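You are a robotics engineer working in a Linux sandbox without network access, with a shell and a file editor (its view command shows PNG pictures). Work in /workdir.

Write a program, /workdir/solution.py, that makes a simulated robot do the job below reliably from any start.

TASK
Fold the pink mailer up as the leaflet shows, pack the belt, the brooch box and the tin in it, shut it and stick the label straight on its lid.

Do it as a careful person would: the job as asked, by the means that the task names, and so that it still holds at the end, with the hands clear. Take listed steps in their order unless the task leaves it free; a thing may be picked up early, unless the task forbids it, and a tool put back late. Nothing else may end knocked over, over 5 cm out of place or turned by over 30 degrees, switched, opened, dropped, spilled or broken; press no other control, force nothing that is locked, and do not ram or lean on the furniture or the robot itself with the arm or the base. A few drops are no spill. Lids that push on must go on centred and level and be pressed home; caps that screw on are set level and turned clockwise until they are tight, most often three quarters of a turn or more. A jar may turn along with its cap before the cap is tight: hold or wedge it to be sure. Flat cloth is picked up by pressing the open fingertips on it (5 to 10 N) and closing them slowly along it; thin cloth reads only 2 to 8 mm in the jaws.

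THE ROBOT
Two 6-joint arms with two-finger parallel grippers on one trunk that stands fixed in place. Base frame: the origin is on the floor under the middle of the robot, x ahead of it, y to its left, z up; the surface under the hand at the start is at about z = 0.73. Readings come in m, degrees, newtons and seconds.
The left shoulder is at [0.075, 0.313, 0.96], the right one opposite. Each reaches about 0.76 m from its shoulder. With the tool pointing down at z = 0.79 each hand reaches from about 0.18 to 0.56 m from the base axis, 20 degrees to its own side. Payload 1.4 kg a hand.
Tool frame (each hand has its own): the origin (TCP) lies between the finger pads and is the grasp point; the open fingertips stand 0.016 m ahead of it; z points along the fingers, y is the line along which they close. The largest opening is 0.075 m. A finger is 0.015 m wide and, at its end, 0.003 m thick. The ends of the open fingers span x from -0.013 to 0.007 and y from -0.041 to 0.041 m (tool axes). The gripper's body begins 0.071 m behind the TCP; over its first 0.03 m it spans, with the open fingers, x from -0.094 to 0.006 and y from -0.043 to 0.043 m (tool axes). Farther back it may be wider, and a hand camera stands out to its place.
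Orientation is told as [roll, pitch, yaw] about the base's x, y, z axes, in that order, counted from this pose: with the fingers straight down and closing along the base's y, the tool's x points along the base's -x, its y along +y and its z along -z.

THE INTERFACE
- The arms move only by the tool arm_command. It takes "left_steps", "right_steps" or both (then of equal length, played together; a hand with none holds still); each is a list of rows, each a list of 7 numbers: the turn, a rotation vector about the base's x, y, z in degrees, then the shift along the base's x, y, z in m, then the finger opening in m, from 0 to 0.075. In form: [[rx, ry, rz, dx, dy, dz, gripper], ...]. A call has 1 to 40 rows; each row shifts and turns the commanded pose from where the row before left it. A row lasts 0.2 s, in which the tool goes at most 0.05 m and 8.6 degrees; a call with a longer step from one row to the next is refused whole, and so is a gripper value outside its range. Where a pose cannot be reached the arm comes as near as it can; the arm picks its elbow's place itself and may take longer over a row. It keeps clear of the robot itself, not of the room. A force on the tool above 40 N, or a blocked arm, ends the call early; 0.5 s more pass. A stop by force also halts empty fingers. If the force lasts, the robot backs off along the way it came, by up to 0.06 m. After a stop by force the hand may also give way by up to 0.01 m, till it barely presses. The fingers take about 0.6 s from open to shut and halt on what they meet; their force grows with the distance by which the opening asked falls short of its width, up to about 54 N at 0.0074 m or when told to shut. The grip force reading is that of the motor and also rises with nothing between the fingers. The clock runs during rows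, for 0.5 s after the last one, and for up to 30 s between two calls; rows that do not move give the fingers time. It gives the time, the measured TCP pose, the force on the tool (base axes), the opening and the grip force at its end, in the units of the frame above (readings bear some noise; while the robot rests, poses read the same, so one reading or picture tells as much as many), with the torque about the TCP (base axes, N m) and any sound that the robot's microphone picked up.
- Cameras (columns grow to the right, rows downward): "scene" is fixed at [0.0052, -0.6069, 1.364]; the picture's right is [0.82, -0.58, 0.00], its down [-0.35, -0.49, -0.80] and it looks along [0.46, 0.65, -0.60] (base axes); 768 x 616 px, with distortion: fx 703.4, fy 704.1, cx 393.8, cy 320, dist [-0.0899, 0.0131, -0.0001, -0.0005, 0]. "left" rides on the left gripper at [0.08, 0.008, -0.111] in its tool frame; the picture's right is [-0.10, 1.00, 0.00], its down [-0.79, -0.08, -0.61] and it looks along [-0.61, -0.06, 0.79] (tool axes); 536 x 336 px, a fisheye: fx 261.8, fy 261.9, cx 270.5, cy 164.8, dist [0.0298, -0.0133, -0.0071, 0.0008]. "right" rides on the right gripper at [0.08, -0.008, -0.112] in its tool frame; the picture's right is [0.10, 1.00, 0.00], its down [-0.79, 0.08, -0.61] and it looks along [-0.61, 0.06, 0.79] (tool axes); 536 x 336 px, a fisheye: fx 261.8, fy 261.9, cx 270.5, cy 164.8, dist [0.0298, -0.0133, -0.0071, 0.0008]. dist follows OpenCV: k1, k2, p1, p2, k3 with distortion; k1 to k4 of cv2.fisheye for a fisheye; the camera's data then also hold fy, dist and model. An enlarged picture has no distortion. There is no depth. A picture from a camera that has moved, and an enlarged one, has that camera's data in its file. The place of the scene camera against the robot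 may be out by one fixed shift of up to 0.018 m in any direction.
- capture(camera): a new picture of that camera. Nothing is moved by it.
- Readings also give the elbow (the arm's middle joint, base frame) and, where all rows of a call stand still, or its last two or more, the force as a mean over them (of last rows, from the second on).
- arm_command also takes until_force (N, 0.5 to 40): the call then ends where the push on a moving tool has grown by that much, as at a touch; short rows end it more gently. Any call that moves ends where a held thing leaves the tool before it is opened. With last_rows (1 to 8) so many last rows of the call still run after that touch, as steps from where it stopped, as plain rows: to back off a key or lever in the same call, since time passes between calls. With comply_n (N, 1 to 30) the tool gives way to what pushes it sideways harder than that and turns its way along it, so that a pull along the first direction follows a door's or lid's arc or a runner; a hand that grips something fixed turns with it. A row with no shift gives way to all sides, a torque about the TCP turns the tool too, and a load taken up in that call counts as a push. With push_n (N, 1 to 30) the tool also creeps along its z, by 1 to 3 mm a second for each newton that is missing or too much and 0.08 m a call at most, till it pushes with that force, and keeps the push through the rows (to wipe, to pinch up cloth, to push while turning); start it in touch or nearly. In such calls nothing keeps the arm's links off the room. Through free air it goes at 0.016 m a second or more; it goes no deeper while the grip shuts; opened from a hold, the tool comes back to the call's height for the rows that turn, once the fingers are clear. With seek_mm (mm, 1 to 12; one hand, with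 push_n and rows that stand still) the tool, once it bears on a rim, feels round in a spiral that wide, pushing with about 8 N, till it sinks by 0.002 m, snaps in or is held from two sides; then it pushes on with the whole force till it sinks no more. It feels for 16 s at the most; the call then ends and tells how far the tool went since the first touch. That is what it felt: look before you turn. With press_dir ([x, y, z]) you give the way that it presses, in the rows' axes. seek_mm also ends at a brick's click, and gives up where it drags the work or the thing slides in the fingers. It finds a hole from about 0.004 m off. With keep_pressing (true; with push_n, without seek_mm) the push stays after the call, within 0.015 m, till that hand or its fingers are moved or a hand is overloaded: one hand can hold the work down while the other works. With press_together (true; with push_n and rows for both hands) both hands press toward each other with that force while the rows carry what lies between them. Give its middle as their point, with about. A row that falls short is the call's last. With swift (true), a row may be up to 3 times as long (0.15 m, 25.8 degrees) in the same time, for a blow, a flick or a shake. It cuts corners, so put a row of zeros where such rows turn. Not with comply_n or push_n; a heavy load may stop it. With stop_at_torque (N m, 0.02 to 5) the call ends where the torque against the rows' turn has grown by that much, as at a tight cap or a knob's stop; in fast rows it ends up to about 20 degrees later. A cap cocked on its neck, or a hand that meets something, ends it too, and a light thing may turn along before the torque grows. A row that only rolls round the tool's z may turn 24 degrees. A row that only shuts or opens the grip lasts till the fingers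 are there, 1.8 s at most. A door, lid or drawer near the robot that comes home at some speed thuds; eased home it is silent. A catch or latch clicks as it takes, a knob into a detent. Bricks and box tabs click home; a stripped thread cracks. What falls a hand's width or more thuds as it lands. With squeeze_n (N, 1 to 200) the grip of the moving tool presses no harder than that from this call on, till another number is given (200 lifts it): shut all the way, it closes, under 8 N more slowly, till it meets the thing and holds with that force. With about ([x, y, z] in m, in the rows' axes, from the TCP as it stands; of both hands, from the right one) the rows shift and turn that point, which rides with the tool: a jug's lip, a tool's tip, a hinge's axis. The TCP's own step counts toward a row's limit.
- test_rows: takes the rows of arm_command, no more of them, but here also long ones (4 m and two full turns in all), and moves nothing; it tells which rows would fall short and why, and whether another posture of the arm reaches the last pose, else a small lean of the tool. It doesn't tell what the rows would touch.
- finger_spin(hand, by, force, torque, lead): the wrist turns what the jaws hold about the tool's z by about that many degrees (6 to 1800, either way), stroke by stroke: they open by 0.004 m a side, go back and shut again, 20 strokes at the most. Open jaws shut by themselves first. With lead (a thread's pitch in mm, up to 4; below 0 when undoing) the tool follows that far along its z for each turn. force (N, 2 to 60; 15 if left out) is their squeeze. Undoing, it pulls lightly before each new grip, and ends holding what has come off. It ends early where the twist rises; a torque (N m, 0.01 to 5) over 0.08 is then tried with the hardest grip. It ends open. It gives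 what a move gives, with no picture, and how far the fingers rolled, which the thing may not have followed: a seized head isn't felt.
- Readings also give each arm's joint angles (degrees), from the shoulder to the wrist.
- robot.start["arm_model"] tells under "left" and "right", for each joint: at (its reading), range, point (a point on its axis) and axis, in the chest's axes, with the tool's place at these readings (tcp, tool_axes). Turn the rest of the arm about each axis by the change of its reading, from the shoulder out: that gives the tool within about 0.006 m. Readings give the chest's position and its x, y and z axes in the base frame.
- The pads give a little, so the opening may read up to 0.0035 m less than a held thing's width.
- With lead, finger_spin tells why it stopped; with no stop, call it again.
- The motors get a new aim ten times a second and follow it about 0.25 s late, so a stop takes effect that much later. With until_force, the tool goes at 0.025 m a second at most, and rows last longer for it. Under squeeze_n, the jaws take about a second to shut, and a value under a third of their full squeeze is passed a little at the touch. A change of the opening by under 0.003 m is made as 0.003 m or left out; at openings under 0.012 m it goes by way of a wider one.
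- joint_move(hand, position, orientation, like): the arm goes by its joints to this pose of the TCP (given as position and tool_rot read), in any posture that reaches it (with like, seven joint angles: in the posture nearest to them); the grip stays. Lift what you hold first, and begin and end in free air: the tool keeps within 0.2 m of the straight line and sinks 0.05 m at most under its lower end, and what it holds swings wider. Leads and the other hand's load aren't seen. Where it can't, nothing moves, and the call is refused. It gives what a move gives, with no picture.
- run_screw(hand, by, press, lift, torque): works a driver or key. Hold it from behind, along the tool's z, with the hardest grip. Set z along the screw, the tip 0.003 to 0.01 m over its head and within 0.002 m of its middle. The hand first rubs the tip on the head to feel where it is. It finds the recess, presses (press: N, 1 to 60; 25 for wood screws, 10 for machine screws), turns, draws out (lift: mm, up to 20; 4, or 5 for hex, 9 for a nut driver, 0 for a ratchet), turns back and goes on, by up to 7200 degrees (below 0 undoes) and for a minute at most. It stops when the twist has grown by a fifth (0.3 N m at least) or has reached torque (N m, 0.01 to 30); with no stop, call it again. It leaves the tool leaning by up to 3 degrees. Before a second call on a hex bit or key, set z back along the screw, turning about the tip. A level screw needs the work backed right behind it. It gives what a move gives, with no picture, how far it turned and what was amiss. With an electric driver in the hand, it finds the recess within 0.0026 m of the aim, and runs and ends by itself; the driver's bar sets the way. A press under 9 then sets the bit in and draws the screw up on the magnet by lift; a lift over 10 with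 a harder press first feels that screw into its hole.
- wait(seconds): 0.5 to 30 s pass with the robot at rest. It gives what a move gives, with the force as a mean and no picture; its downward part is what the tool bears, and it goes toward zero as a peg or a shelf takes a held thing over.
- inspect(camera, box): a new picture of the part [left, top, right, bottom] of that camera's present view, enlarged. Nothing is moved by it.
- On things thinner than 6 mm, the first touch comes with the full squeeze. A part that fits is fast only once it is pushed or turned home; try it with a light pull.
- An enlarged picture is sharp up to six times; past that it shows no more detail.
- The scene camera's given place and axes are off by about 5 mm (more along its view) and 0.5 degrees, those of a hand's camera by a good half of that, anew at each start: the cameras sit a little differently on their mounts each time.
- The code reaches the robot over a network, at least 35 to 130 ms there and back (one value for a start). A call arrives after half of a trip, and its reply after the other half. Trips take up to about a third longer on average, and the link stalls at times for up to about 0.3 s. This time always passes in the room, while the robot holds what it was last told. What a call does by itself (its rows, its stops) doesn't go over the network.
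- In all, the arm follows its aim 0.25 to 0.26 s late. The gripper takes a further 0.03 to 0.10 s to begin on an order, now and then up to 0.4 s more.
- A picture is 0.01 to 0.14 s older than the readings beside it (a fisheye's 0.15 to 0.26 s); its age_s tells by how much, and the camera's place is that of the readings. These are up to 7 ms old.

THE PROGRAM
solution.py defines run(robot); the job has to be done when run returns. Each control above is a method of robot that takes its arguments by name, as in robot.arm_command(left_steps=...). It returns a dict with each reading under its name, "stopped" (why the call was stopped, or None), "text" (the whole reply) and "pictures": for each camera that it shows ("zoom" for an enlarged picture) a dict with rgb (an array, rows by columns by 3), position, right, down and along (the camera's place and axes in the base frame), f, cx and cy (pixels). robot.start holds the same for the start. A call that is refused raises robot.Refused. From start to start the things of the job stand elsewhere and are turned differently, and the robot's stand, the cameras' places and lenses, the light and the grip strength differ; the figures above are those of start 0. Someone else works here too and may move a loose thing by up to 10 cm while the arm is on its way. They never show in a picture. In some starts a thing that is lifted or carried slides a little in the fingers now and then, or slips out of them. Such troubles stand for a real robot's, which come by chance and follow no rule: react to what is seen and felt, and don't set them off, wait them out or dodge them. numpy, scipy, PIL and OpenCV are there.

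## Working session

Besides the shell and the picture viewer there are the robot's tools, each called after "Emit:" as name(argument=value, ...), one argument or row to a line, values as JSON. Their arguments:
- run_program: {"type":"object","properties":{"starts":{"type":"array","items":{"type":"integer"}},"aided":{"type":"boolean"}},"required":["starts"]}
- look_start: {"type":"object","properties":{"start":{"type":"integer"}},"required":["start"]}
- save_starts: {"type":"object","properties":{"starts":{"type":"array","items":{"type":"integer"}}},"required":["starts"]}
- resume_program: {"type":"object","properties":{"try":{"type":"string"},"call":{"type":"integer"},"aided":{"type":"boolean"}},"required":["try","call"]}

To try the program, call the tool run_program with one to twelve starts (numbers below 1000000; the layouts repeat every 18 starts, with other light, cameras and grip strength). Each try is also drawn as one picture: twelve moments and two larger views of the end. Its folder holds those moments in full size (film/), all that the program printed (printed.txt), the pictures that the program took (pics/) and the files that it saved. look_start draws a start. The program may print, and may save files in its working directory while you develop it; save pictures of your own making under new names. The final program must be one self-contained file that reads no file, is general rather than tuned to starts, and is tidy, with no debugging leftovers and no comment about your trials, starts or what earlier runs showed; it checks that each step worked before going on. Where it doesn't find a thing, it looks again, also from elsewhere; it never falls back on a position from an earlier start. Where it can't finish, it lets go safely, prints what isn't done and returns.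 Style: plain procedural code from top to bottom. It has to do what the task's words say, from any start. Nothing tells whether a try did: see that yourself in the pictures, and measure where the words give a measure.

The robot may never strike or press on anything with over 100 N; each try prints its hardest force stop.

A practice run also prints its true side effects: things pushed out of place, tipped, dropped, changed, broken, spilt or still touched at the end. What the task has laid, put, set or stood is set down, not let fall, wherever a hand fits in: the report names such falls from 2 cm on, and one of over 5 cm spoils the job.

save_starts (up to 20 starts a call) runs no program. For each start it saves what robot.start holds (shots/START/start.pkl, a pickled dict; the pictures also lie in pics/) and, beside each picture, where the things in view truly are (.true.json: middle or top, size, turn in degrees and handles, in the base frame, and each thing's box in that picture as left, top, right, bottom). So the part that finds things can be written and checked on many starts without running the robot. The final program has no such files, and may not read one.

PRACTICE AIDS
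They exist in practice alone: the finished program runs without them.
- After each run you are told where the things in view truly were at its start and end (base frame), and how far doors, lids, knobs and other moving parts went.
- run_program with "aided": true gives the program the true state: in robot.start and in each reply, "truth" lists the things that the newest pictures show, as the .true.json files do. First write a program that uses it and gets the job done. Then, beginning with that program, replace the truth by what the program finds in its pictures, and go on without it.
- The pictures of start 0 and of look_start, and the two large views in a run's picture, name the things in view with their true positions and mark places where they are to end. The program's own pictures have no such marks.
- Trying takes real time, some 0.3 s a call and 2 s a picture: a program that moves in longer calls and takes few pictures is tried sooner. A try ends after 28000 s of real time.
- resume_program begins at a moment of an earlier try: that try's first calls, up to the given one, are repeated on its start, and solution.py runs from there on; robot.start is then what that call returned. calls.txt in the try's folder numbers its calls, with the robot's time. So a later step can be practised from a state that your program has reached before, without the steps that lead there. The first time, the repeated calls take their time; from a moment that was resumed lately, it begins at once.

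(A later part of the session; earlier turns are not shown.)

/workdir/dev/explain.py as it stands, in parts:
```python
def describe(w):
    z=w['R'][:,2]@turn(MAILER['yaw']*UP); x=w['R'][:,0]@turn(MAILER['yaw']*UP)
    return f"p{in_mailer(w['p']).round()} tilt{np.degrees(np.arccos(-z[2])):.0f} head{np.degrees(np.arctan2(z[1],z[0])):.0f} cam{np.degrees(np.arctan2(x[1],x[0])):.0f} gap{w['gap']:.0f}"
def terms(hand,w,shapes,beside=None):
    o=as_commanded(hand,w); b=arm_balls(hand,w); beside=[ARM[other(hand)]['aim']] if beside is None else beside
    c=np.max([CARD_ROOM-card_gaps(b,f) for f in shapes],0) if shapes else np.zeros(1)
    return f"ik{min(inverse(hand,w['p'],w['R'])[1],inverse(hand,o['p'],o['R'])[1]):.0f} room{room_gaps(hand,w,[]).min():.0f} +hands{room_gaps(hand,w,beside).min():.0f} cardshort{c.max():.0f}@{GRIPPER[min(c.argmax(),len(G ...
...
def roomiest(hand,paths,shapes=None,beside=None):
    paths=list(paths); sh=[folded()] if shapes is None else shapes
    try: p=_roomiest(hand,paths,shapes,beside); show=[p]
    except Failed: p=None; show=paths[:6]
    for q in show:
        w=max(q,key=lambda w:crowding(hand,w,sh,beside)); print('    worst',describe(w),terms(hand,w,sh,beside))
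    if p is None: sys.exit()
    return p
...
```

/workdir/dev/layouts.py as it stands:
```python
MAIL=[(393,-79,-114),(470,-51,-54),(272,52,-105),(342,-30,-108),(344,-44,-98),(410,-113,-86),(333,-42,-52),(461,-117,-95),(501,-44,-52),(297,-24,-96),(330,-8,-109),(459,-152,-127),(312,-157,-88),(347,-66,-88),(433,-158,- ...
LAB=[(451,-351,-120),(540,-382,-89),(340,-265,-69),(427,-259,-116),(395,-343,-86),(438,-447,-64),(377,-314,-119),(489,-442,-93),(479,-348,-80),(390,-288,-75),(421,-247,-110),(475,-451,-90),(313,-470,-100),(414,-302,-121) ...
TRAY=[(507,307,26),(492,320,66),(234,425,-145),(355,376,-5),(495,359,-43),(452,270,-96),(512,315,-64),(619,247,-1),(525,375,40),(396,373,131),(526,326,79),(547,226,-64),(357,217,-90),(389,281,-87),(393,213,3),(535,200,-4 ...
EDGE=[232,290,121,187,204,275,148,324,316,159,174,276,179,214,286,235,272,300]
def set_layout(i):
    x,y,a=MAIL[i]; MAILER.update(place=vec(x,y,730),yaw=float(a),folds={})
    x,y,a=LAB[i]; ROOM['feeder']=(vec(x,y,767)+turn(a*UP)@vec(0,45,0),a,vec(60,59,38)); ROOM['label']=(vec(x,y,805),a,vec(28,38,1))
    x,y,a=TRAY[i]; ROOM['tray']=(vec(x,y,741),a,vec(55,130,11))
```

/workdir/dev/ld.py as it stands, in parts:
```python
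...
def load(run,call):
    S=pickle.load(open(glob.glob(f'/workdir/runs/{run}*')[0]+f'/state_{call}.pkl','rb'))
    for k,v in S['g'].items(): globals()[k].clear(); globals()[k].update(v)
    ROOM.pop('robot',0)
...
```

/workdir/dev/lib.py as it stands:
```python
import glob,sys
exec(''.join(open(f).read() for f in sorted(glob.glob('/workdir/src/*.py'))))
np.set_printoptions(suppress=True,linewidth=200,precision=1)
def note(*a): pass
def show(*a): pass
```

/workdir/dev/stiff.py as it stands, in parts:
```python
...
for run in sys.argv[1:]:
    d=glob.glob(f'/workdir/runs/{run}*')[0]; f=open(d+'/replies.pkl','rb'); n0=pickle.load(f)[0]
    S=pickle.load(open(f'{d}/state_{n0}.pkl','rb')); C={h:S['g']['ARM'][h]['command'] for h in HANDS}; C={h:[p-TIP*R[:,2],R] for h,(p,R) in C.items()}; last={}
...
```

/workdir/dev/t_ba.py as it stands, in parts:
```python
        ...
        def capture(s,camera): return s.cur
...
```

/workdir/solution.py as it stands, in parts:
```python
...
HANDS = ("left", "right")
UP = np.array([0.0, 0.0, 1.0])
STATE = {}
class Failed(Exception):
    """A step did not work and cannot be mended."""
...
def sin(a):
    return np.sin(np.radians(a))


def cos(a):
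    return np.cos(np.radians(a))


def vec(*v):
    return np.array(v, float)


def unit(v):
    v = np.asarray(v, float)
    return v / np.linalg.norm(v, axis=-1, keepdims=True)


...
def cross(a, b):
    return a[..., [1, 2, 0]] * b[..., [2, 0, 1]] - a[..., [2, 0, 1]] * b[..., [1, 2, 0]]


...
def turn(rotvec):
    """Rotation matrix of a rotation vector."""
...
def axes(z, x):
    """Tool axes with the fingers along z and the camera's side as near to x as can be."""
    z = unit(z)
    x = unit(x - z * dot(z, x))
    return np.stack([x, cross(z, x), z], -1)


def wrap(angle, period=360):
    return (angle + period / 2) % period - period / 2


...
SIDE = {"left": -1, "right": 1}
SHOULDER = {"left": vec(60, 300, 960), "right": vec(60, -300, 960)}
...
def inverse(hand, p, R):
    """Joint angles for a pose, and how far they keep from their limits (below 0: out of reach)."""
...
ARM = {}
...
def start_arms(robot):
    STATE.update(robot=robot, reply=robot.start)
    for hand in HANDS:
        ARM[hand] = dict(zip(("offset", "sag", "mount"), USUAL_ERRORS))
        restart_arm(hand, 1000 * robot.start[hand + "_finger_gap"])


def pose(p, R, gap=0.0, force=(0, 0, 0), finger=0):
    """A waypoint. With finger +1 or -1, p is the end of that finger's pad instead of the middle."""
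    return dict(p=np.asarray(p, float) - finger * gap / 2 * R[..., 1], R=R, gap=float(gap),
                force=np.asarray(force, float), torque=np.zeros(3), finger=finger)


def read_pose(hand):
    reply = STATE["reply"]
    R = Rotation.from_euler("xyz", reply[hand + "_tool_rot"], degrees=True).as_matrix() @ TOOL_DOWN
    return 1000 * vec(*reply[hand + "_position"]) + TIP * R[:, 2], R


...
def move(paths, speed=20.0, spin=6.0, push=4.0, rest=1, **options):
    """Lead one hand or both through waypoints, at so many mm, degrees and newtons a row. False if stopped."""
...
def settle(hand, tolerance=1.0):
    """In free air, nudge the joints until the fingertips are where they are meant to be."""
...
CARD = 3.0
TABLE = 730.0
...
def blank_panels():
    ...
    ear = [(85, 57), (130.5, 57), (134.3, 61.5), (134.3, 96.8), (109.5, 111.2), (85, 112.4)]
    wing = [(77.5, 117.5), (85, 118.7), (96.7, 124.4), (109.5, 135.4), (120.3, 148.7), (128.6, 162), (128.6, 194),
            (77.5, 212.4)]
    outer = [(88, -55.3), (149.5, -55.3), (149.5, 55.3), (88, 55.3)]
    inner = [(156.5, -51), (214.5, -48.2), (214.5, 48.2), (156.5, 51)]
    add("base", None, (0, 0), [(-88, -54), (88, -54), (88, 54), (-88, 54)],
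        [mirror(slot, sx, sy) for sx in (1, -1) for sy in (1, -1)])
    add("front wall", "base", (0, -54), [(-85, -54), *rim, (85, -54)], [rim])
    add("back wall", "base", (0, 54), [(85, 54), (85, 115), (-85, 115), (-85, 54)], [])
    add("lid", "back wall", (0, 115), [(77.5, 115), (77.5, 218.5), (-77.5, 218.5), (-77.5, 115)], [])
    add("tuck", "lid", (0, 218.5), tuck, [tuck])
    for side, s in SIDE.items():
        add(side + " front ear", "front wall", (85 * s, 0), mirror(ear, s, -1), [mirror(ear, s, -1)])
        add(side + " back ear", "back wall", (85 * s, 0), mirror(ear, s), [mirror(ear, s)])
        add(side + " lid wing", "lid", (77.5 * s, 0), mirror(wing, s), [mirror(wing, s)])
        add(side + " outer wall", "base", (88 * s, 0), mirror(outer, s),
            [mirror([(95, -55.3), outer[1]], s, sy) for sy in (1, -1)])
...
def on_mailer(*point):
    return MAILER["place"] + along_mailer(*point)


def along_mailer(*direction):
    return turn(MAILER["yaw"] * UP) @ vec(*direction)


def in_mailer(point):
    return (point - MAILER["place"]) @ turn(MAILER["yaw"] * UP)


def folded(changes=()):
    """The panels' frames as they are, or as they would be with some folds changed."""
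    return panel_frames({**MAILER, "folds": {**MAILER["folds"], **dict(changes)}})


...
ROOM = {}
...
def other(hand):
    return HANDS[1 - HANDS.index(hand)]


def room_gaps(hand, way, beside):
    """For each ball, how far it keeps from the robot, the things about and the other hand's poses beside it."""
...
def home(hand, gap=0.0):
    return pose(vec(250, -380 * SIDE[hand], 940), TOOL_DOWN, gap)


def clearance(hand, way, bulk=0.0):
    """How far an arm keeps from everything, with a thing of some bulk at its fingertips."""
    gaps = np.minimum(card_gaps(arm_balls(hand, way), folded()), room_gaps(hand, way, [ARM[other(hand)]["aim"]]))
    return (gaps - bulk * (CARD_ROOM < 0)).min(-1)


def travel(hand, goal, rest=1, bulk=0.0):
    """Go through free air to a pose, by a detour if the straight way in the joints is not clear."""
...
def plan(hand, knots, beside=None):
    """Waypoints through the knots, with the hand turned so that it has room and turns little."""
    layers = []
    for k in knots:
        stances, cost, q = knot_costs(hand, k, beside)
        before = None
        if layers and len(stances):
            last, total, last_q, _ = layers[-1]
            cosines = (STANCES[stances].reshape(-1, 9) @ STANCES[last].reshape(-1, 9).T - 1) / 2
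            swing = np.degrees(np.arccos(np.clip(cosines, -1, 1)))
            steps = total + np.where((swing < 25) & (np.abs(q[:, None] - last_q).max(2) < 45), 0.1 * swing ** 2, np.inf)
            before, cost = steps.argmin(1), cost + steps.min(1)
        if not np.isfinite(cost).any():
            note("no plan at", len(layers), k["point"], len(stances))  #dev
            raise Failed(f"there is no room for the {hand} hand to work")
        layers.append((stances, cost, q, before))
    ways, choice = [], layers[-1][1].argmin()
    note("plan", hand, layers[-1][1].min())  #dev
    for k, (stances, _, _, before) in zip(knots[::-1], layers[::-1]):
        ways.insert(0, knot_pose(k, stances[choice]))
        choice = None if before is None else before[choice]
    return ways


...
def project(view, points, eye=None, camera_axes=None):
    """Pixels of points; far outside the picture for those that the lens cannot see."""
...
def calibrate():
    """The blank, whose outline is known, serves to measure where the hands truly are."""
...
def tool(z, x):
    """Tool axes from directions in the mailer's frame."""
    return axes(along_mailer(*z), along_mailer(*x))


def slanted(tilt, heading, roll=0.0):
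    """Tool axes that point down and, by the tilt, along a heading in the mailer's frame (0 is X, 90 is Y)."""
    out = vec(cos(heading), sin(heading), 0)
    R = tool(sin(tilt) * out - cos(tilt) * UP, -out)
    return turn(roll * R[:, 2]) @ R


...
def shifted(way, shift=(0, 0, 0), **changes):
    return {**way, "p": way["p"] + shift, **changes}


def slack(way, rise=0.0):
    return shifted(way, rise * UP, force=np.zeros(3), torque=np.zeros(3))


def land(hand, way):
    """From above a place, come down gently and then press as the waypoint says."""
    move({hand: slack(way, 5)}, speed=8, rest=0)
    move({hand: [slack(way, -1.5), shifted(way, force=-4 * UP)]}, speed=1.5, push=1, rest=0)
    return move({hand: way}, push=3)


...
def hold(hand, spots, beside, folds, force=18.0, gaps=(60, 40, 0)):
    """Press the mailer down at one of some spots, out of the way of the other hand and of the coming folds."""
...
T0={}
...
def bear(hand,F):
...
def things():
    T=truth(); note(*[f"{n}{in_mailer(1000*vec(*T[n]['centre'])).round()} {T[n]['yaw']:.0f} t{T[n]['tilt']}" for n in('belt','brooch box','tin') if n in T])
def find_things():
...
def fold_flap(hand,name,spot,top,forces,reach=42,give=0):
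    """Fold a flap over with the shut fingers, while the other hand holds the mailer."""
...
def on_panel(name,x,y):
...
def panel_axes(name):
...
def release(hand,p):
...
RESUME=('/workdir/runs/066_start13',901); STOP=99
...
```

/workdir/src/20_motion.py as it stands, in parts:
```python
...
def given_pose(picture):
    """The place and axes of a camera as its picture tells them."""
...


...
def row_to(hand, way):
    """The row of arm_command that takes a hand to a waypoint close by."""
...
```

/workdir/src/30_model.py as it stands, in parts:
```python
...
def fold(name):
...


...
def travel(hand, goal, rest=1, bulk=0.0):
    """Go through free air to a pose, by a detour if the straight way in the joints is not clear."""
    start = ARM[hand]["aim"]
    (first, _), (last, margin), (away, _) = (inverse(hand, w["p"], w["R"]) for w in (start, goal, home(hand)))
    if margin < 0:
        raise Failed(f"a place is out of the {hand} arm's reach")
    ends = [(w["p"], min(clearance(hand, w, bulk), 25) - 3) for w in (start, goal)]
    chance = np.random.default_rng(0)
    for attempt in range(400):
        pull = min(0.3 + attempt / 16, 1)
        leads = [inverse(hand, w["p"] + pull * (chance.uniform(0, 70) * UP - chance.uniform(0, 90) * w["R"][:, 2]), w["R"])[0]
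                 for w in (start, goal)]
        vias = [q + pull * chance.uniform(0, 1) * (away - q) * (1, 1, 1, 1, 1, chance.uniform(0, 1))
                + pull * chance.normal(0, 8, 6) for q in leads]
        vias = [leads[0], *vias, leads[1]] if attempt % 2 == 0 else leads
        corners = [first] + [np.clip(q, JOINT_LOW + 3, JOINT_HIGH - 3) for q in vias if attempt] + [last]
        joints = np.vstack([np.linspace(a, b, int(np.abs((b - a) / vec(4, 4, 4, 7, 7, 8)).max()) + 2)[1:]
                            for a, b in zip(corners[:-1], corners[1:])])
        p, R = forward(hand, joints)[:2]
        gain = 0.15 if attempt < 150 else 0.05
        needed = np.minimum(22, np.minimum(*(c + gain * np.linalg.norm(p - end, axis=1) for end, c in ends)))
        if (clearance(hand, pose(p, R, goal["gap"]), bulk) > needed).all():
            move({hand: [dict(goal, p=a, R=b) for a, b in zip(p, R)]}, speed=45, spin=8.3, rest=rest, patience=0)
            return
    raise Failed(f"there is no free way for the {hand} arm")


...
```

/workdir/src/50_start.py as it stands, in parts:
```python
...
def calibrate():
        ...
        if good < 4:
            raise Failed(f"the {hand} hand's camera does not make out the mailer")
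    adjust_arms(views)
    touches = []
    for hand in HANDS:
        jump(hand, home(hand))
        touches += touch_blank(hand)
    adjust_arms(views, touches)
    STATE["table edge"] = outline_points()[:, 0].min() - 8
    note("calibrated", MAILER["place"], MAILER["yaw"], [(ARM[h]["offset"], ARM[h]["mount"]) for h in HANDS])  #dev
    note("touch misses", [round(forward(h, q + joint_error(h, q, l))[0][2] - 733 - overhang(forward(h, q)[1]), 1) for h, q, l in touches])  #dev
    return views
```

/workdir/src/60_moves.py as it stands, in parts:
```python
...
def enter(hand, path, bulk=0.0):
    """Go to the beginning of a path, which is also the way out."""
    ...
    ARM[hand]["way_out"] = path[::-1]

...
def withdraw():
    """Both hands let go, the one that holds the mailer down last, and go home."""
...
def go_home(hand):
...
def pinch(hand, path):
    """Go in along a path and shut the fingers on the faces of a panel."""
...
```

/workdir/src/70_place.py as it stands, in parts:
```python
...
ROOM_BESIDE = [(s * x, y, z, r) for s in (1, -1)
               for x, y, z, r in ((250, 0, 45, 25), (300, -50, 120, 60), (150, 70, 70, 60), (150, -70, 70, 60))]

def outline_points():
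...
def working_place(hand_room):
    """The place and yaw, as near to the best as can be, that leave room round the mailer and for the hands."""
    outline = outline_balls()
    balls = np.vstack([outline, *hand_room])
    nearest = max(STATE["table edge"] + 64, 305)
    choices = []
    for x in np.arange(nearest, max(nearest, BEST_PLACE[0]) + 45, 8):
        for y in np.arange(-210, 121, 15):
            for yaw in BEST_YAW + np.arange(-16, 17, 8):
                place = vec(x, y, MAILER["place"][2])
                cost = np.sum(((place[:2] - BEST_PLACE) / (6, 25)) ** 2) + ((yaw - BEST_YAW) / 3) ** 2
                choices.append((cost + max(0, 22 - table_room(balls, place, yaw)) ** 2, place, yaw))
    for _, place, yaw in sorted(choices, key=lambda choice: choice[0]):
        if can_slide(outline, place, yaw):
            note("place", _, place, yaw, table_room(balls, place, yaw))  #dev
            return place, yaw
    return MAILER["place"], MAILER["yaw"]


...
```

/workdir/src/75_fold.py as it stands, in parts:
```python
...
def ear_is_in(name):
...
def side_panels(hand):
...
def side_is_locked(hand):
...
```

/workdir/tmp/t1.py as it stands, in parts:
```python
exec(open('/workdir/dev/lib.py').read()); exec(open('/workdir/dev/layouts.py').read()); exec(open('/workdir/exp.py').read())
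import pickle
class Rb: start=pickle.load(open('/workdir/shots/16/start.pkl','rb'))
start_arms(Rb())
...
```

```bash
cd /workdir; cat > src/45_look.py <<'E'


# ---------------------------------------------------------------- looking at the mailer as it is folded

def view_poses(hand, eye, target):
    """Poses, rolled every way, in which the hand's camera sees a target just over its fingers."""
    place, camera_axes = ARM[hand]["camera"]
    ahead = unit(target - eye)
    aimed = axes(ahead, cross(ahead, Y_AXIS + 0.01)) @ turn(vec(-13, 0, 0)) @ camera_axes.T
    R = np.array([turn(roll * ahead) @ aimed for roll in range(0, 360, 15)])
    return pose(eye - R @ place, R)


def view_from(hand, eyes, target):
    """A picture from the first of some places that the hand's camera can take, or None."""
    for eye in eyes:
        ways = view_poses(hand, eye, target)
        q, margin = inverse(hand, ways["p"], ways["R"])
        fit = np.flatnonzero((margin > 10) & (clearance(hand, ways) > 35))
        if len(fit):
            best = fit[np.abs(q[fit] - ARM[hand]["q"]).sum(1).argmin()]
            travel(hand, pose(ways["p"][best], ways["R"][best]), rest=2)
            return take(hand)
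    note("no view", hand, in_mailer(eyes[0]))  #dev
    return None


def mailer_views(hand):
    s = SIDE[hand]
    views = []
    for x, y, z in ((190, -90, 270), (270, 50, 230), (70, -30, 380)):
        eyes = [on_mailer(s * (x + dx), y + dy, z + dz) for dx, dy, dz in
                ((0, 0, 0), (0, 0, 35), (30, 25, 35), (30, -30, 35), (60, 0, 70), (0, 50, 70), (90, -40, 70))]
        views.append(view_from(hand, eyes, on_mailer(0, 15, 55)))
    return [view for view in views if view]


def look(*names):
    """With the hands that are free, find where the mailer lies and how far these panels are folded."""
    views = []
    for hand in HANDS:
        if not ARM[hand]["way_out"]:
            views += mailer_views(hand)
            go_home(hand)
    fit_mailer(views, names)


def survey():
    views = []
    for hand, y in (("left", 300), ("right", -340)):
        for eye, target in (((270, y, 1130), (440, y, TABLE)), ((330, 0.6 * y, 1100), (520, y, TABLE)),
                            ((330, 0.5 * y, 1100), (680, -100, TABLE + 60))):
            views.append(view_from(hand, [vec(*eye) + (d, 0, 0) for d in (0, 30, -30)], vec(*target)))
        go_home(hand)
    find_things([view for view in views if view])
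E
cat > src/80_pack.py <<'E'


# ---------------------------------------------------------------- packing

# Each thing's width in the jaws, the hand's tilt, where it is set down and to which X it is then pushed.
GOODS = {"brooch box": dict(width=50, tilt=38, spot=(20, 24), push=42),
         "belt": dict(width=52, tilt=36, spot=(-21, 21), push=-38),
         "tin": dict(width=46, tilt=24, spot=(-1, -17), push=None)}
THINGS = {}
GRIP_HEIGHT = 6.0


def is_packed(name):
    x, y, z = in_mailer(THINGS[name]["foot"])
    return abs(x) < 60 and abs(y) < 36 and z < 25


def pack_paths(name):
    """Ways down onto a thing, each with the pose in which the hand then sets it down."""
    goods, thing = GOODS[name], THINGS[name]
    square = [wrap(thing["yaw"] - MAILER["yaw"] + a) for a in (0, 180)]
    for more in (0, 6, 12, 20):
        tilt = goods["tilt"] + more
        R = slanted(tilt, 90)
        down = pose(on_mailer(goods["spot"][0], goods["spot"][1] + tilt / 12, CARD + GRIP_HEIGHT), slanted(min(tilt, goods["tilt"] + 8), 90))
        for spin in square if name == "brooch box" else sorted(range(-180, 180, 15), key=abs):
            T = turn(spin * UP)
            way = pose(thing["foot"] + GRIP_HEIGHT * UP + T @ along_mailer(0, tilt / 12, 0), T @ R, 75)
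            yield [shifted(way, 50 * UP), shifted(way, 18 * UP), way, down]


def pack(name):
    hand, goods = "left", GOODS[name]
    width, (x, y) = goods["width"], goods["spot"]
    look_for(name)
    STATE["at work on"] = ("tray",)
    *path, down = roomiest(hand, pack_paths(name), [])
    enter(hand, path)
    move({hand: path[1]}, speed=12)
    settle(hand)
    snap(hand); things()  #dev
    move({hand: path[2]}, speed=4, rest=0)
    held = shifted(path[2], gap=width, shut=0)
    move({hand: held}, rest=5, squeeze_n=20)
    snap(hand); show(hand, f"grip {read_gap(hand):.1f}")  #dev
    if abs(read_gap(hand) - width + 1) > 4:
        raise Failed(f"the {name} was not gripped squarely")
    move({hand: shifted(held, 45 * UP)}, speed=10, rest=0)
    STATE["at work on"] = ()
    down = dict(held, p=down["p"], R=down["R"])
    enter(hand, [shifted(down, along_mailer(0, -8, 85)), shifted(down, 55 * UP), down], bulk=24)
    settle(hand)
    snap(hand); show(hand, f"over {read_gap(hand):.1f}")  #dev
    if read_gap(hand) < width - 12:
        raise Failed(f"the {name} slipped out of the fingers")
    move({hand: [shifted(down, 55 * UP), shifted(down, 8 * UP)]}, speed=8, rest=0)
    move({hand: shifted(down, -1 * UP, force=-2 * UP)}, speed=2, push=1)
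    snap(hand); show(hand, "down"); things()  #dev
    free = pose(down["p"], down["R"], width + 6)
    move({hand: [free, free, shifted(free, 24 * UP)]}, speed=6, rest=0, squeeze_n=200)
    if goods["push"]:
        s = np.sign(goods["push"])
        behind = pose(down["p"] + along_mailer(-s * (width / 2 + 11), 0, 1), down["R"])
        end = shifted(behind, along_mailer(goods["push"] - x + s * 8, 0, 0))
        move({hand: [shifted(free, 24 * UP, gap=0), shifted(behind, 23 * UP)]}, speed=10, rest=0)
        move({hand: [behind, end, end, shifted(end, along_mailer(-s * 6, 0, 0))]}, speed=5, rest=0)
    way = ARM[hand]["aim"]
    release(hand, [way, shifted(way, along_mailer(0, -6, 80 - in_mailer(way["p"])[2]))])
    snap(hand); things()  #dev


# ---------------------------------------------------------------- the lid

def pinch_lid(hand):
    """Take the upright lid by its edge, over its flat wing."""
    s = SIDE[hand]
    across, up, _ = panel_axes("lid")

    def path(pitch, y, flip):
        way = pose(on_mailer(*on_panel("lid", s * 63, y)), tool(-s * cos(pitch) * across - sin(pitch) * up, flip * up), 36)
        return [shifted(way, -82 * way["R"][:, 2]), shifted(way, -40 * way["R"][:, 2]), way]

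    pinch(hand, roomiest(hand, (path(pitch, y, flip) for pitch, y in ((22, 146), (30, 145), (38, 143)) for flip in (1, -1)),
                         [folded({"tuck": 100}, ("lid", hand + " lid wing"))]))
    bear(hand, 10)


def pinch_tuck(hand):
    """Take the folded tuck flap, and so keep the lid upright."""
    s = SIDE[hand]
    across, along, face = panel_axes("tuck")

    def path(slant, flip):
        z = -s * sin(slant) * across - cos(slant) * along
        way = pose(on_mailer(*on_panel("tuck", s * 35, 240)), tool(z, flip * cross(z, face)), 30)
        return [shifted(way, -62 * way["R"][:, 2]), way]

    pinch(hand, roomiest(hand, (path(slant, flip) for slant in (45, 35, 55, 25, 65) for flip in (1, -1)),
                         [folded(without=("tuck",))]))
    bear(hand, 6, on_mailer(*on_panel("lid", s * 20, 218.5)))


def tuck_is_folded():
    return fold("tuck") > 52


def wing_is_folded(hand):
    return fold(hand + " lid wing") > 86.5


def fold_tuck_and_left_wing():
    """The tuck flap is left short of square, so that its spring will hold the lid shut."""
    pinch_lid("right")
    look("lid", "tuck", "left lid wing")
    if not tuck_is_folded():
        fold_flap("left", "tuck", (-30, 218.5), 122, (6, 3), 45)
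        look("lid", "tuck")
    if tuck_is_folded() and not wing_is_folded("left"):
        fold_flap("left", "left lid wing", (-77.5, 168), 165 if fold("left lid wing") < 70 else 170, (2.3, 1.2))


def fold_right_wing():
    pinch_tuck("left")
    look("lid", "tuck", "right lid wing")
    fold_flap("right", "right lid wing", (77.5, 168), 165 if fold("right lid wing") < 70 else 170, (2.6, 1.2))


def shut_path(swing, flip, first_tilt):
    """One finger bends the tuck flap in, the other leads the lid down behind it and presses it home."""
    hinge = on_panel("lid", 0, 115)

    def ray(angle):
        return vec(0, -sin(angle), cos(angle))

    def way(behind, tilt, gap, force):
        R = tool(cos(swing) * ray(180 + tilt) - sin(swing) * X_AXIS, flip * X_AXIS)
        return pose(on_mailer(*(behind + gap / 2 * ray(90 + tilt))), R, gap, along_mailer(0, *force))

    def both(lid, tuck, tilt, force, wider=0.0, rise=0.0):
        corner = hinge + 103.5 * ray(lid)
        ahead = corner + 37 * ray(lid + tuck) + CARD / 2 * ray(lid + tuck - 90)
        line, back = ray(90 + tilt), ray(lid - 90)
        gap = wider + (CARD / 2 - (ahead - corner) @ back) / (-line @ back)
        return way(ahead - gap * line + rise * UP, tilt, gap, force)

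    def one(lid, tilt, gap, force=3.5):
        return way(hinge + 72 * ray(lid) + CARD / 2 * ray(lid - 90), tilt, gap, (0, -force))

    tuck = fold("tuck")
    return [both(0, tuck, first_tilt, (0, 0), 10, 35), both(0, tuck, first_tilt, (0, 0), 10, 6), both(0, tuck, first_tilt, (0, 0), 8),
            both(0, 90, first_tilt, (0, -4), 6), both(0, 105, first_tilt, (0.3, -4.5), 5), both(2, 122, first_tilt, (0.3, -4.5)),
            *(both(lid, np.interp(lid, (0, 60), (122, 114)), np.interp(lid, (0, 60), (first_tilt, 30)),
                   (-np.interp(lid, (15, 40), (2, 0)), np.interp(lid, (15, 45), (-4.5, -2.5))))
              for lid in (10, 20, 30, 40, 50, 58, 64, 69)),
            one(71, 15, 44), one(74, 0, 48), one(82, 0, 52), one(90, 0, 52), one(90, 0, 52, 9)]


def lid_is_shut():
    return fold("lid") + fold("back wall") > 174


def shut_lid():
    path = roomiest("right", (shut_path(swing, flip, tilt) for tilt in (-14, -6) for swing in (0, 15, 30) for flip in (1, -1)), [])
    enter("right", path)
    move({"right": path[1]}, speed=8)
    settle("right")
    for first, last in ((2, 6), (6, 8), (8, 11), (11, 14), (14, 16), (16, 18), (18, 19)):
        move({"right": path[first:last]}, speed=7, push=2)
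        closeup(); show("right", f"lid {read_gap('right'):.1f}")  #dev
    release("right", [slack(path[-1]), slack(path[-1], 150)])
    MAILER["folds"].update({"lid": 90.0, "tuck": 90.0})


# ---------------------------------------------------------------- the label

LABEL_SPOT, LID_TOP = 23.0, 62.5


def label_is_on():
    x, y, z = in_mailer(THINGS["label"]["foot"])
    return abs(x - LABEL_SPOT) < 25 and abs(y) < 16 and abs(z - LID_TOP) < 8


def label_axes(yaw, pitch, swing, flip):
    """Tool axes with the jaws' plane sloping down along a label."""
    T = turn(yaw * UP) @ turn(-pitch * X_AXIS)
    z = T @ vec(-sin(swing), cos(swing), 0)
    return axes(z, flip * cross(z, T[:, 2]))


def label_paths():
    """Ways onto the label's free end, each with the poses in which its far end, and then all of it, meets the lid."""
    label = THINGS["label"]
    grip = label["foot"] + turn(label["yaw"] * UP) @ vec(0, -25, 4)
    for swing in (0, 15, -15, 30, -30, 45):
        for pitch in (32, 40, 26):
            for flip in (1, -1):
                way = pose(grip, label_axes(label["yaw"], pitch, swing, flip), 24)
                R = label_axes(MAILER["yaw"], pitch, swing, flip)
                yield [shifted(way, -35 * way["R"][:, 2]), way,
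                       *(pose(on_mailer(LABEL_SPOT - 1, 36 - 62 * cos(a), LID_TOP + 62 * sin(a)), R) for a in np.linspace(pitch + 4, 8, 5))]


def stick_label():
    look_for("label")
    STATE["at work on"] = ("feeder", "label")
    ready, grip, *lay = roomiest("right", label_paths(), [])
    STATE["at work on"] = ()
    enter("right", [ready, grip])
    settle("right")
    snap("right")  #dev
    move({"right": grip}, speed=5)
    settle("right")
    held = shifted(grip, gap=0.0)
    move({"right": held}, rest=4, squeeze_n=200)
    snap("right"); lab("shut")  #dev
    ARM["right"]["way_out"] = []
    move({"right": shifted(held, 62 * UP)}, speed=3)
    snap("right"); lab("lifted")  #dev
    ROOM.pop("label", None)
    travel("right", shifted(lay[0], 25 * UP), bulk=10)
    settle("right")
    closeup(130); lab("over")  #dev
    move({"right": lay}, speed=3)
    free = shifted(lay[-1], 3 * UP, gap=10.0)
    out = [free, shifted(free, along_mailer(0, -30, 0)), shifted(free, along_mailer(0, -45, 30))]
    hold("left", [(LABEL_SPOT, 22, LID_TOP)], out[::2], [], 6, (24, 0))
    move({"right": free}, rest=3)
    move({"right": out[1]}, speed=2, rest=0)
    move({"right": out[2]}, rest=0)
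    go_home("right")
    first = ARM["left"]["aim"]
    for y in (8, -6, -20, -32, 33):
        way, last = shifted(first, along_mailer(0, y - 22, 0)), ARM["left"]["aim"]
        move({"left": [slack(last), slack(last, 7), slack(way, 7)]}, speed=6, rest=0)
        ARM["left"]["way_out"] = [slack(way), slack(way, 8), slack(way, 25)]
        land("left", way)
    release("left")
    closeup(130); lab("end")  #dev
    look_for("label")
E
cat > src/99_run.py <<'E'


# ---------------------------------------------------------------- the job

def repeat(step, is_done, panels, tries):
    """Work at a step, look at what came of it, and go on till it is done."""
    for _ in range(tries):
        if is_done():
            return
        try:
            step()
        except Failed as trouble:
            print("Trouble:", trouble)
            note("TROUBLE", trouble)  #dev
        withdraw()
        look(*panels)
    if not is_done():
        raise Failed("it did not work in several tries")


def get_ready():
    calibrate()
    survey()


def do_front_wall():
    repeat(raise_front_wall, lambda: fold("front wall") > 72, ["front wall"], 7)


def do_back_wall():
    repeat(raise_back_wall, lambda: fold("back wall") > 70, ["front wall", "back wall", "lid"], 7)


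def do_right_ears():
    ears = ["right front ear", "right back ear"]
    repeat(fold_right_ears, lambda: all(map(ear_is_in, ears)), ["front wall", "back wall", *ears], 3)


def do_left_ear():
    repeat(fold_left_front_ear, lambda: ear_is_in("left front ear"), ["front wall", "back wall", "left front ear"], 3)


def do_left_side():
    repeat(fold_left_side, lambda: side_is_locked("left"), ["back wall", "left back ear", *side_panels("left")], 3)


def do_right_side():
    repeat(fold_right_side, lambda: side_is_locked("right"), side_panels("right"), 3)


def do_packing():
    for name in GOODS:
        for _ in range(4):
            try:
                pack(name)
            except Failed as trouble:
                print("Trouble:", trouble)
                note("TROUBLE", trouble)  #dev
                withdraw()
            look_for(name, on_mailer(*GOODS[name]["spot"], CARD))
            if is_packed(name):
                break
        else:
            raise Failed(f"the {name} is not in the mailer")
    withdraw()
    look("lid")


def do_left_flaps():
    repeat(fold_tuck_and_left_wing, lambda: tuck_is_folded() and wing_is_folded("left"), ["lid", "tuck", "left lid wing"], 4)


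def do_right_wing():
    repeat(fold_right_wing, lambda: wing_is_folded("right"), ["lid", "tuck", "right lid wing"], 3)


def do_lid():
    repeat(shut_lid, lid_is_shut, ["lid", "tuck"], 2)


def do_label():
    repeat(stick_label, label_is_on, [], 2)


STEPS = [get_ready, do_front_wall, do_back_wall, do_right_ears, do_left_ear, do_left_side, do_right_side, do_packing,
         do_left_flaps, do_right_wing, do_lid, do_label]
E
cat > dev/devlib.py <<'E'

import json, time, pickle, os
np.set_printoptions(suppress=True,linewidth=200,precision=1)
LOG=open('log.txt','w'); T_START=time.time()
def note(*a):
    print(globals()['WRAP'].n if 'WRAP' in globals() else '',*[round(float(x),1) if isinstance(x,(float,np.floating)) else x for x in a],file=LOG); LOG.flush()
TRUTH={}; T0={}
def absorb(r):
    for t in r.get('truth',[]) if isinstance(r,dict) else []:
        TRUTH[t['name'].replace('pink mailer ','').replace(' flap','')]=dict(t,n=globals()['WRAP'].n)
def tstr():
    n=max([t['n'] for t in TRUTH.values()],default=0); T={k:t for k,t in TRUTH.items() if t['n']>=n-1}; s=''
    if 'pink mailer' in T:
        m=T['pink mailer']; s+=f"M{np.round(1000*vec(*m['centre'])).astype(int)} {m['yaw']:.0f} t{m['tilt']} "
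    return s+' '.join(f"{''.join(w[0] for w in k.split())}={t['now']:.0f}" for k,t in sorted(T.items()) if 'now' in t and abs(t['now'])>0.5)
def show(h,tag='',finger=0):
    p,R=true_pose(h); w=ARM[h]['aim']
    note(tag,h[0],'aim',in_mailer(w['p']+finger*w['gap']/2*w['R'][:,1]),'is',in_mailer(p+finger*read_gap(h)/2*R[:,1]),tstr())
DATA=open('views.pkl','wb')
def keep(kind,views,**more):
    pickle.dump(dict(kind=kind,n=WRAP.n,views=[{k:v for k,v in w.items() if k not in('pink','hidden')} for w in views],truth=dict(TRUTH),T0=dict(T0),
        MAILER=pickle.loads(pickle.dumps(MAILER)),ARM={h:dict(ARM[h]) for h in HANDS},ROOM=dict(ROOM),THINGS=dict(THINGS),**more),DATA); DATA.flush()
def snap(*cams):
    keep('snap',[take(c) for c in cams])
def zoom(P,half):
    c=dict(STATE['robot'].start['pictures']['scene']); c['eye'],c['axes']=given_pose(c)
    u,v=project(c,P); a=half*c['f']/np.linalg.norm(P-c['eye'])
    return STATE['robot'].inspect(camera='scene',box=[int(max(0,u-a*1.25)),int(max(0,v-a)),int(min(767,u+a*1.25)),int(min(615,v+a))])
def closeup(half=260): return zoom(on_mailer(0,20,50),half)
def centre(name): return 1000*vec(*TRUTH[name]['centre'])+T0.get('d',0)*vec(1,1,0)+(MAILER['place'][2]-730)*UP
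def things(): note(*[f"{n}{in_mailer(centre(n)).round()} {TRUTH[n]['yaw']:.0f} t{TRUTH[n]['tilt']}" for n in GOODS if n in TRUTH])
def lab(tag=''):
    t=TRUTH.get('label'); note(tag,'label',in_mailer(centre('label')),'from tip',(centre('label')-true_pose('right')[0]).round(),t['yaw']-MAILER['yaw'],t['tilt'],f'gap {read_gap("right"):.1f}')
def true_mailer():
    m=TRUTH['pink mailer']; c=centre('pink mailer')
    return dict(place=vec(c[0],c[1],MAILER['place'][2]),yaw=m['yaw']+T0['y'],folds={k:t['now'] for k,t in TRUTH.items() if 'now' in t})
def fit_mailer(views,names):
    z=closeup()['pictures']['zoom']; keep('look',views,names=names,zoom=z); was=dict(MAILER); MAILER.update(true_mailer())
    note('LOOK',len(views),'moved',((MAILER['place']-was['place'])@turn(was['yaw']*UP))[:2],MAILER['yaw']-was['yaw'],tstr())
def true_things():
    for n in (*GOODS,'label'):
        if n in TRUTH: THINGS[n]=dict(foot=centre(n)-(8 if n in GOODS else -0.5)*UP,yaw=TRUTH[n]['yaw'])
def find_things(views):
    m=TRUTH['pink mailer']; T0.update(d=MAILER['place']-1000*vec(*m['centre']),y=MAILER['yaw']-m['yaw']); note('frame',T0)
    z=closeup(300)['pictures']['zoom']; STATE['robot'].capture(camera='scene'); keep('survey',views,zoom=z); true_things()
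    ROOM['tray']=(centre('order tray')+5*UP,TRUTH['order tray']['yaw'],vec(55,130,11))
    ROOM['feeder']=(centre('label feeder'),TRUTH['label feeder']['yaw'],vec(60,59,38)); ROOM['label']=(centre('label'),TRUTH['label']['yaw'],vec(28,38,1))
    note({k:TRUTH.get(k) for k in('mailer leaflet','order tray')})
    if 'mailer leaflet' in TRUTH:
        t=TRUTH['mailer leaflet']; ROOM['leaflet']=(centre('mailer leaflet'),t['yaw'],500*vec(*t['size']))
def look_for(name,near=None):
    hand='right' if name=='label' else 'left'; P=THINGS[name]['foot'] if near is None else near
    if name=='label' and 'label' not in ROOM: P=on_mailer(23,0,62)
    out=unit((P-SHOULDER[hand])*(1,1,0))
    v=view_from(hand,[P+h*UP-d*out for h,d in((240,50),(240,100),(240,150),(280,60),(240,200),(200,250))],P)
    keep('thing',[v] if v else [],name=name); was=THINGS[name]['foot']; true_things(); note('thing',name,'moved',THINGS[name]['foot']-was,in_mailer(THINGS[name]['foot']))
E
cat > devwrap.py <<'E'

def run(robot):
    import traceback
    out=open('replies.pkl','wb')
    class W:
        Refused=getattr(robot,'Refused',Exception); n=0
        start=dict(robot.start)
        def __getattr__(s,k):
            def f(**kw):
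                W.n+=1
                r=getattr(robot,k)(**kw); absorb(r)
                pickle.dump((W.n,k,kw,{a:b for a,b in r.items() if a!='pictures' or W.n<200}),out); out.flush()
                return r
            return f
    globals()['WRAP']=W; w=W(); first=0
    if RESUME:
        S=pickle.load(open(f'{RESUME[0]}/state_{RESUME[1]}.pkl','rb')); W.n=RESUME[1]; W.start=S['start']
        for k,v in S['g'].items(): globals()[k].clear(); globals()[k].update(v)
        STATE['robot']=w; first=S['i']
    else: start_arms(w); absorb(W.start)
    pickle.dump((W.n,'start',{},W.start),out)
    def save(i):
        g={k:dict(globals()[k]) for k in('ARM','MAILER','ROOM','STATE','T0','TRUTH','THINGS')}; g['STATE'].pop('robot')
        pickle.dump(dict(i=i,g=g,start=W.start),open(f'state_{W.n}.pkl','wb'))
    plain=look
    def saving_look(*names):
        plain(*names)
        if not any(ARM[h]['way_out'] for h in HANDS): save(W.i); note('saved')
    globals()['look']=saving_look
    for i,step in enumerate(STEPS+[None]):
        if i<first: continue
        W.i=i; save(i)
        note('=====',i,getattr(step,'__name__',''),f"t={STATE['reply']['time']:.0f} real={time.time()-T_START:.0f}")
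        if step is None or i>=STOP: break
        try: step()
        except Exception as e:
            note('EXC',''.join(traceback.format_exc().splitlines(True)[-8:])); print('FAILED',step.__name__,repr(e)); return
E
cat > build.sh <<'E'
#!/bin/bash
# build.sh [run call]   (STOP=n: stop before step n; EXP="files" are appended)
cd /workdir
if [ -n "$1" ]; then R="('$(ls -d /workdir/runs/$1*|head -1)',$2)"; else R=None; fi
(cat src/*.py dev/devlib.py $EXP; echo; echo "RESUME=$R; STOP=${STOP-99}"; cat devwrap.py) > solution.py
E
cat > dev/dry.py <<'E'
# dry run: python3 dev/dry.py LAYOUT[,LAYOUT..] [first [last]]  or  RUN:CALL [last];  V=1 explains each plan
import sys,os,pickle,time
exec(open('/workdir/dev/lib.py').read()); exec(open('/workdir/dev/layouts.py').read())
V=os.environ.get('V'); OUT=[]
def note(*a):
    if isinstance(a[0],str) and a[0] in('room','plan','hold','no plan at','TROUBLE','no view','place','drag to'):
        if V: print(' ',*[round(x) if isinstance(x,float) and x<1e9 else x for x in a])
        elif a[0] in('room','plan','hold'): OUT.append(f'{a[0][0]}{a[1][0].upper()}{a[2]:.0f}')
        else: OUT.append(' '.join(str(round(x) if isinstance(x,float) else x) for x in a))
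def closeup(*a): pass
snap=pause=things=lab=settle=fit_mailer=find_things=calibrate=closeup
tstr=lambda:''
[exec(open('/workdir/'+f).read(),globals()) for f in os.environ.get('EXP','').split()]
if V: exec(open('/workdir/dev/explain.py').read())
def take(h): return {'x':1}
def look_for(name,near=None):
    if near is not None: THINGS[name]['foot']=near
    if name=='label' and 'label' not in ROOM: THINGS[name]['foot']=on_mailer(23,0,62)
class Rb:
    start=pickle.load(open('/workdir/shots/16/start.pkl','rb'))
def play(ways,**o):
    for way in ways:
        for h in way: row_to(h,way[h])
    w={h:ARM[h]['aim'] for h in HANDS}; STATE['heard']+='click'
    v=min(room_gaps(h,w[h],[w[other(h)]]).min() for h in ways[0])
    if v<0: OUT.append(f'!!{list(ways[0])}{in_mailer(w[h]["p"]).round()}{v:.0f}')
    return len(ways),None
def true_pose(h): return (ARM[h]['aim']['p'],ARM[h]['aim']['R']) if 'aim' in ARM[h] else read_pose(h)
def read_gap(h): return ARM[h]['aim']['gap'] if 'aim' in ARM[h] else 75
_repeat=repeat
def repeat(step,done,panels,tries):
    for _ in range(tries):
        if done(): return
        step(); withdraw()
        if os.environ.get('LOOK'): look()
        if step is fold_right_ears: MAILER['folds']['back wall']=64
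    raise Failed('tries')
if not os.environ.get('LOOK'): look=closeup
def go(first,last):
    for s in STEPS[first:last]:
        t=time.time(); OUT.clear()
        if V: print('--',s.__name__)
        try: s()
        except Failed as e: print('  ',s.__name__,*OUT,'FAILED',e); break
        print('  ',s.__name__,*OUT,f'({time.time()-t:.0f}s)',flush=True)
if ':' in sys.argv[1]:
    run,call=sys.argv[1].split(':')
    S=pickle.load(open(glob.glob(f'/workdir/runs/{run}*')[0]+f'/state_{call}.pkl','rb'))
    for k,v in S['g'].items():
        if k in globals(): globals()[k].clear(); globals()[k].update(v)
    STATE['robot']=Rb(); go(S['i'],int(sys.argv[2]) if len(sys.argv)>2 else 99)
else:
  for i in map(int,sys.argv[1].split(',')):
    start_arms(Rb()); set_layout(i); print('layout',i,MAIL[i])
    for h in HANDS: row_to(h,home(h))
    STATE['table edge']=outline_points()[:,0].min()-8
    x,y,a=TRAY[i]
    for n,d,b in(('belt',-80,0),('brooch box',0,4),('tin',80,0)): THINGS[n]=dict(foot=vec(x,y,736)+turn(a*UP)@vec(0,d,0),yaw=a+b)
    THINGS['label']=dict(foot=vec(*LAB[i][:2],805.5),yaw=LAB[i][2])
    go(1,int(sys.argv[2]) if len(sys.argv)>2 else 99)
E
time python3 dev/dry.py 13
```

```text
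layout 13 (347, -66, -88)
   do_front_wall rR0 rR13 hL12 (2s)
   do_back_wall place 150 [313. -45. 730.] -106 13 rL0 place 150 [313. -45. 730.] -106 13 rL17 rL0 hR181 hR0 FAILED there is no free way for the right arm
real	0m12.334s
user	0m11.101s
sys	0m1.264s
```

```bash
cd /workdir; sed -i 's/((250, 0, 45, 25), (300, -50, 120, 60)/((250, 0, 45, 6), (300, -50, 120, 55)/; s/max(0, 22 - table_room(balls, place, yaw)) \*\* 2/max(0, 18 - table_room(balls, place, yaw)) ** 2/; s|/ (6, 25)) \*\* 2) + ((yaw - BEST_YAW) / 3) \*\* 2|/ (4, 25)) ** 2) + ((yaw - BEST_YAW) / 2) ** 2|' src/70_place.py; sed -i 's/for x in np.arange(nearest, max(nearest, BEST_PLACE\[0\]) + 45, 8):/for x in np.unique(np.maximum(nearest, BEST_PLACE[0] + np.arange(-40, 57, 8))):/; s/nearest = max(STATE\["table edge"\] + 64, 305)/nearest = STATE["table edge"] + 64/' src/70_place.py; time python3 dev/dry.py 13
```

```text
layout 13 (347, -66, -88)
   do_front_wall rR0 rR13 hL12 (3s)
   do_back_wall place 2 [350. -15. 730.] -90 17 rR0 place 2 [350. -15. 730.] -90 17 rL0 rL0 hR235 hR20 FAILED there is no free way for the right arm
real	0m12.631s
user	0m11.598s
sys	0m1.034s
```

```bash
cd /workdir; sed -i 's/^    if p is None: sys.exit()/    if p is None: raise Failed("no room")/' dev/explain.py; cat >> dev/explain.py <<'E'
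_travel=travel
def travel(hand,goal,**k):
    try: _travel(hand,goal,**k)
    except Failed:
        for w in(ARM[hand]['aim'],goal): print('   travel',describe(w),terms(hand,w,[folded()]),clearance(hand,w),inverse(hand,w['p'],w['R'])[0])
        raise
E
V=1 python3 dev/dry.py 13 3 | tail -12
```

```text
  place 2 [350. -15. 730.] -90 17
  room left 0
    worst p[-99.  78.  26.] tilt2 head-90 cam180 gap75 ik35 room128 +hands128 cardshort-26@[-7.  2. -3.]
  room left 0
    worst p[-95. 240.  36.] tilt66 head15 cam-78 gap0 ik29 room54 +hands54 cardshort0@[ 4.  2. -3.]
  hold right 235
    press p[  0. -10.   6.] tilt34 head165 cam3 gap0 ik44 room88 +hands88 cardshort7@[  -9.   27. -102.]
  hold right 20
    press p[185. -10.   6.] tilt45 head150 cam-30 gap60 ik19 room21 +hands21 cardshort-0@[  84.    0. -135.]
   travel p[  0. -10.  31.] tilt34 head165 cam3 gap0 ik48 room101 +hands101 cardshort-8@[ -8.  14. -70.] 17.64494783255275 [ 41.7  27.1 127.2  -3.7  72.1 -43.6]
   travel p[185. -10.  31.] tilt45 head150 cam-30 gap60 ik21 room22 +hands22 cardshort-25@[  84.    0. -135.] 21.64709214038063 [  3.9  15.2 153.6 -17.9  54.1 -46.5]
   do_back_wall FAILED there is no free way for the right arm
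```

```bash
cd /workdir; python3 - <<'E'
s=open('src/30_model.py').read()
s=s.replace('''        if (clearance(hand, pose(p, R, goal["gap"]), bulk) > needed).all():
            move({hand: [dict(goal, p=a, R=b) for a, b in zip(p, R)]}, speed=45, spin=8.3, rest=rest, patience=0)
''','''        gaps = np.interp(np.linspace(0, 1, len(p) + 1)[1:], (0.4, 0.7), (start["gap"], goal["gap"]))
        if (clearance(hand, dict(pose(p, R), gap=gaps), bulk) > needed).all():
            move({hand: [dict(goal, p=a, R=b, gap=c) for a, b, c in zip(p, R, gaps)]}, speed=45, spin=8.3, rest=rest, patience=0)
''')
open('src/30_model.py','w').write(s)
E
export OMP_NUM_THREADS=1 OPENBLAS_NUM_THREADS=1; time LOOK=1 python3 dev/dry.py 13
```

```text
layout 13 (347, -66, -88)
   do_front_wall rR0 rR13 hL12 (4s)
   do_back_wall place 2 [350. -15. 730.] -90 17 rR0 place 2 [350. -15. 730.] -90 17 rL0 rL0 hR235 hR20 (6s)
   do_right_ears place 1 [350. -15. 730.] -90 17 rL0 pR162 pR495 (11s)
   do_left_ear place 1 [350. -15. 730.] -90 17 rR0 pL97 (6s)
   do_left_side pL328 rL159 (6s)
   do_right_side place 0 [350. -15. 730.] -90 19 rR19 (1s)
   do_packing rL0 rL0 rL0 (1s)
   do_left_flaps rR0 pL0 pL58 (9s)
   do_right_wing rL7 pR57 (6s)
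   do_lid rR0 (1s)
   do_label rR0 hL0 (2s)
real	0m54.389s
user	0m47.602s
sys	0m6.034s
```

```bash
cd /workdir; export OMP_NUM_THREADS=1 OPENBLAS_NUM_THREADS=1; (python3 dev/dry.py 0,1,2,3,4,5,6,7,8 > tmp/d1.txt 2>&1 &) ; time python3 dev/dry.py 9,10,11,12,14,15,16,17 > tmp/d2.txt 2>&1; sleep 30; cat > dev/brief.py <<'E'
import sys,re
for f in sys.argv[1:]:
    for l in open(f):
        l=l.rstrip()
        if l.startswith('layout'): print('\n'+l,end=' ')
        else:
            l=re.sub(r' \(\d+s\)| 730\.','',l).strip().replace('do_','')
            l=re.sub(r' [rph][LR](\d+)\b',lambda m:m[0] if int(m[1])>(600 if m[0][1]=='p' else 150) else '',l)
            l=re.sub(r'(place \d+ \[[^]]*\] -?\d+ -?\d+) \1',r'\1',l); l=re.sub(r'place \d ?\[[^]]*\] -90 \d+','',l)
            if len(l.split())>1: print('|',re.sub(' +',' ',l),end=' ')
print()
E
python3 dev/brief.py tmp/d1.txt tmp/d2.txt
```

```text
layout 0 (393, -79, -114) | front_wall hL403 | back_wall hR244 
layout 1 (470, -51, -54) | back_wall place 13 [364.1 -30. ] -90 24 | right_ears place 12 [364.1 -15. ] -90 56 | left_ear place 12 [364.1 -15. ] -90 56 | right_side place 12 [364.1 -15. ] -90 122 
layout 2 (272, 52, -105) | front_wall drag to [320. 52.] -115 | back_wall place 38 [342. 75.] -98 16 hR176 | right_ears place 38 [342. 75.] -98 16 | left_ear place 38 [342. 75.] -98 16 | right_side place 38 [342. 75.] -98 16 rR389 | Trouble: there is no room for the left hand to work | packing rL361 rLinf TROUBLE there is no room for the left hand to work | label rRinf FAILED there is no room for the right hand to work 
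layout 3 (342, -30, -108) | back_wall place 51 [334. 15.] -90 12 hR206 | right_ears place 51 [334. 15.] -90 12 pR854 | left_ear place 51 [334. 15.] -90 12 | left_side rL185 | left_flaps rR335 
layout 4 (344, -44, -98) | back_wall hR212 | label !!['right'][345. 20. 80.]-1 FAILED there is no free way for the right arm 
layout 5 (410, -113, -86) | back_wall hR242 
layout 9 (297, -24, -96) | front_wall drag to [333. 6.] -106 | back_wall place 33 [358. 15.] -98 15 | right_ears place 23 [334. 15.] -90 16 | left_ear place 23 [334. 15.] -90 16 | left_side rL185 | right_side place 12 [342. 45.] -90 16 | label rRinf FAILED there is no room for the right hand to work 
layout 10 (330, -8, -109) | front_wall !!['right'][-58. -43. 101.]-0 | back_wall place 28 [342. 45.] -98 17 hR176 | left_flaps rR296 
layout 11 (459, -152, -127) | front_wall hLinf FAILED there is no room for the left hand to hold the mailer 
layout 12 (312, -157, -88) | front_wall drag to [ 336. -157. ] -98 hL316 | back_wall place 23 [350. -75.] -98 17 hR222 | right_ears place 23 [350. -75.] -98 17 | left_ear place 23 [350. -75.] -98 17 | left_side rL160 | label rR327 !!['right'][451. -62. 80.]-1 FAILED a place is out of the right arm's reach 
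layout 14 (433, -158, -78) | back_wall place 41 [ 358.1 -165. ] -90 17 rLinf FAILED there is no room for the left hand to work 
layout 15 (377, -116, -81) | back_wall place 87 [ 350. -120. ] -106 16 rL220 rLinf FAILED there is no room for the left hand to work 
layout 16 (414, -95, -99) | front_wall hL303 | back_wall hR235 
layout 17 (442, -47, -81) | back_wall place 30 [371.7 -15. ] -90 27 | right_ears place 30 [371.7 -15. ] -90 27 | left_ear place 30 [371.7 -15. ] -90 27 | right_side place 30 [371.7 -15. ] -90 27 
real	4m6.643s
user	3m35.948s
sys	0m26.054s
```

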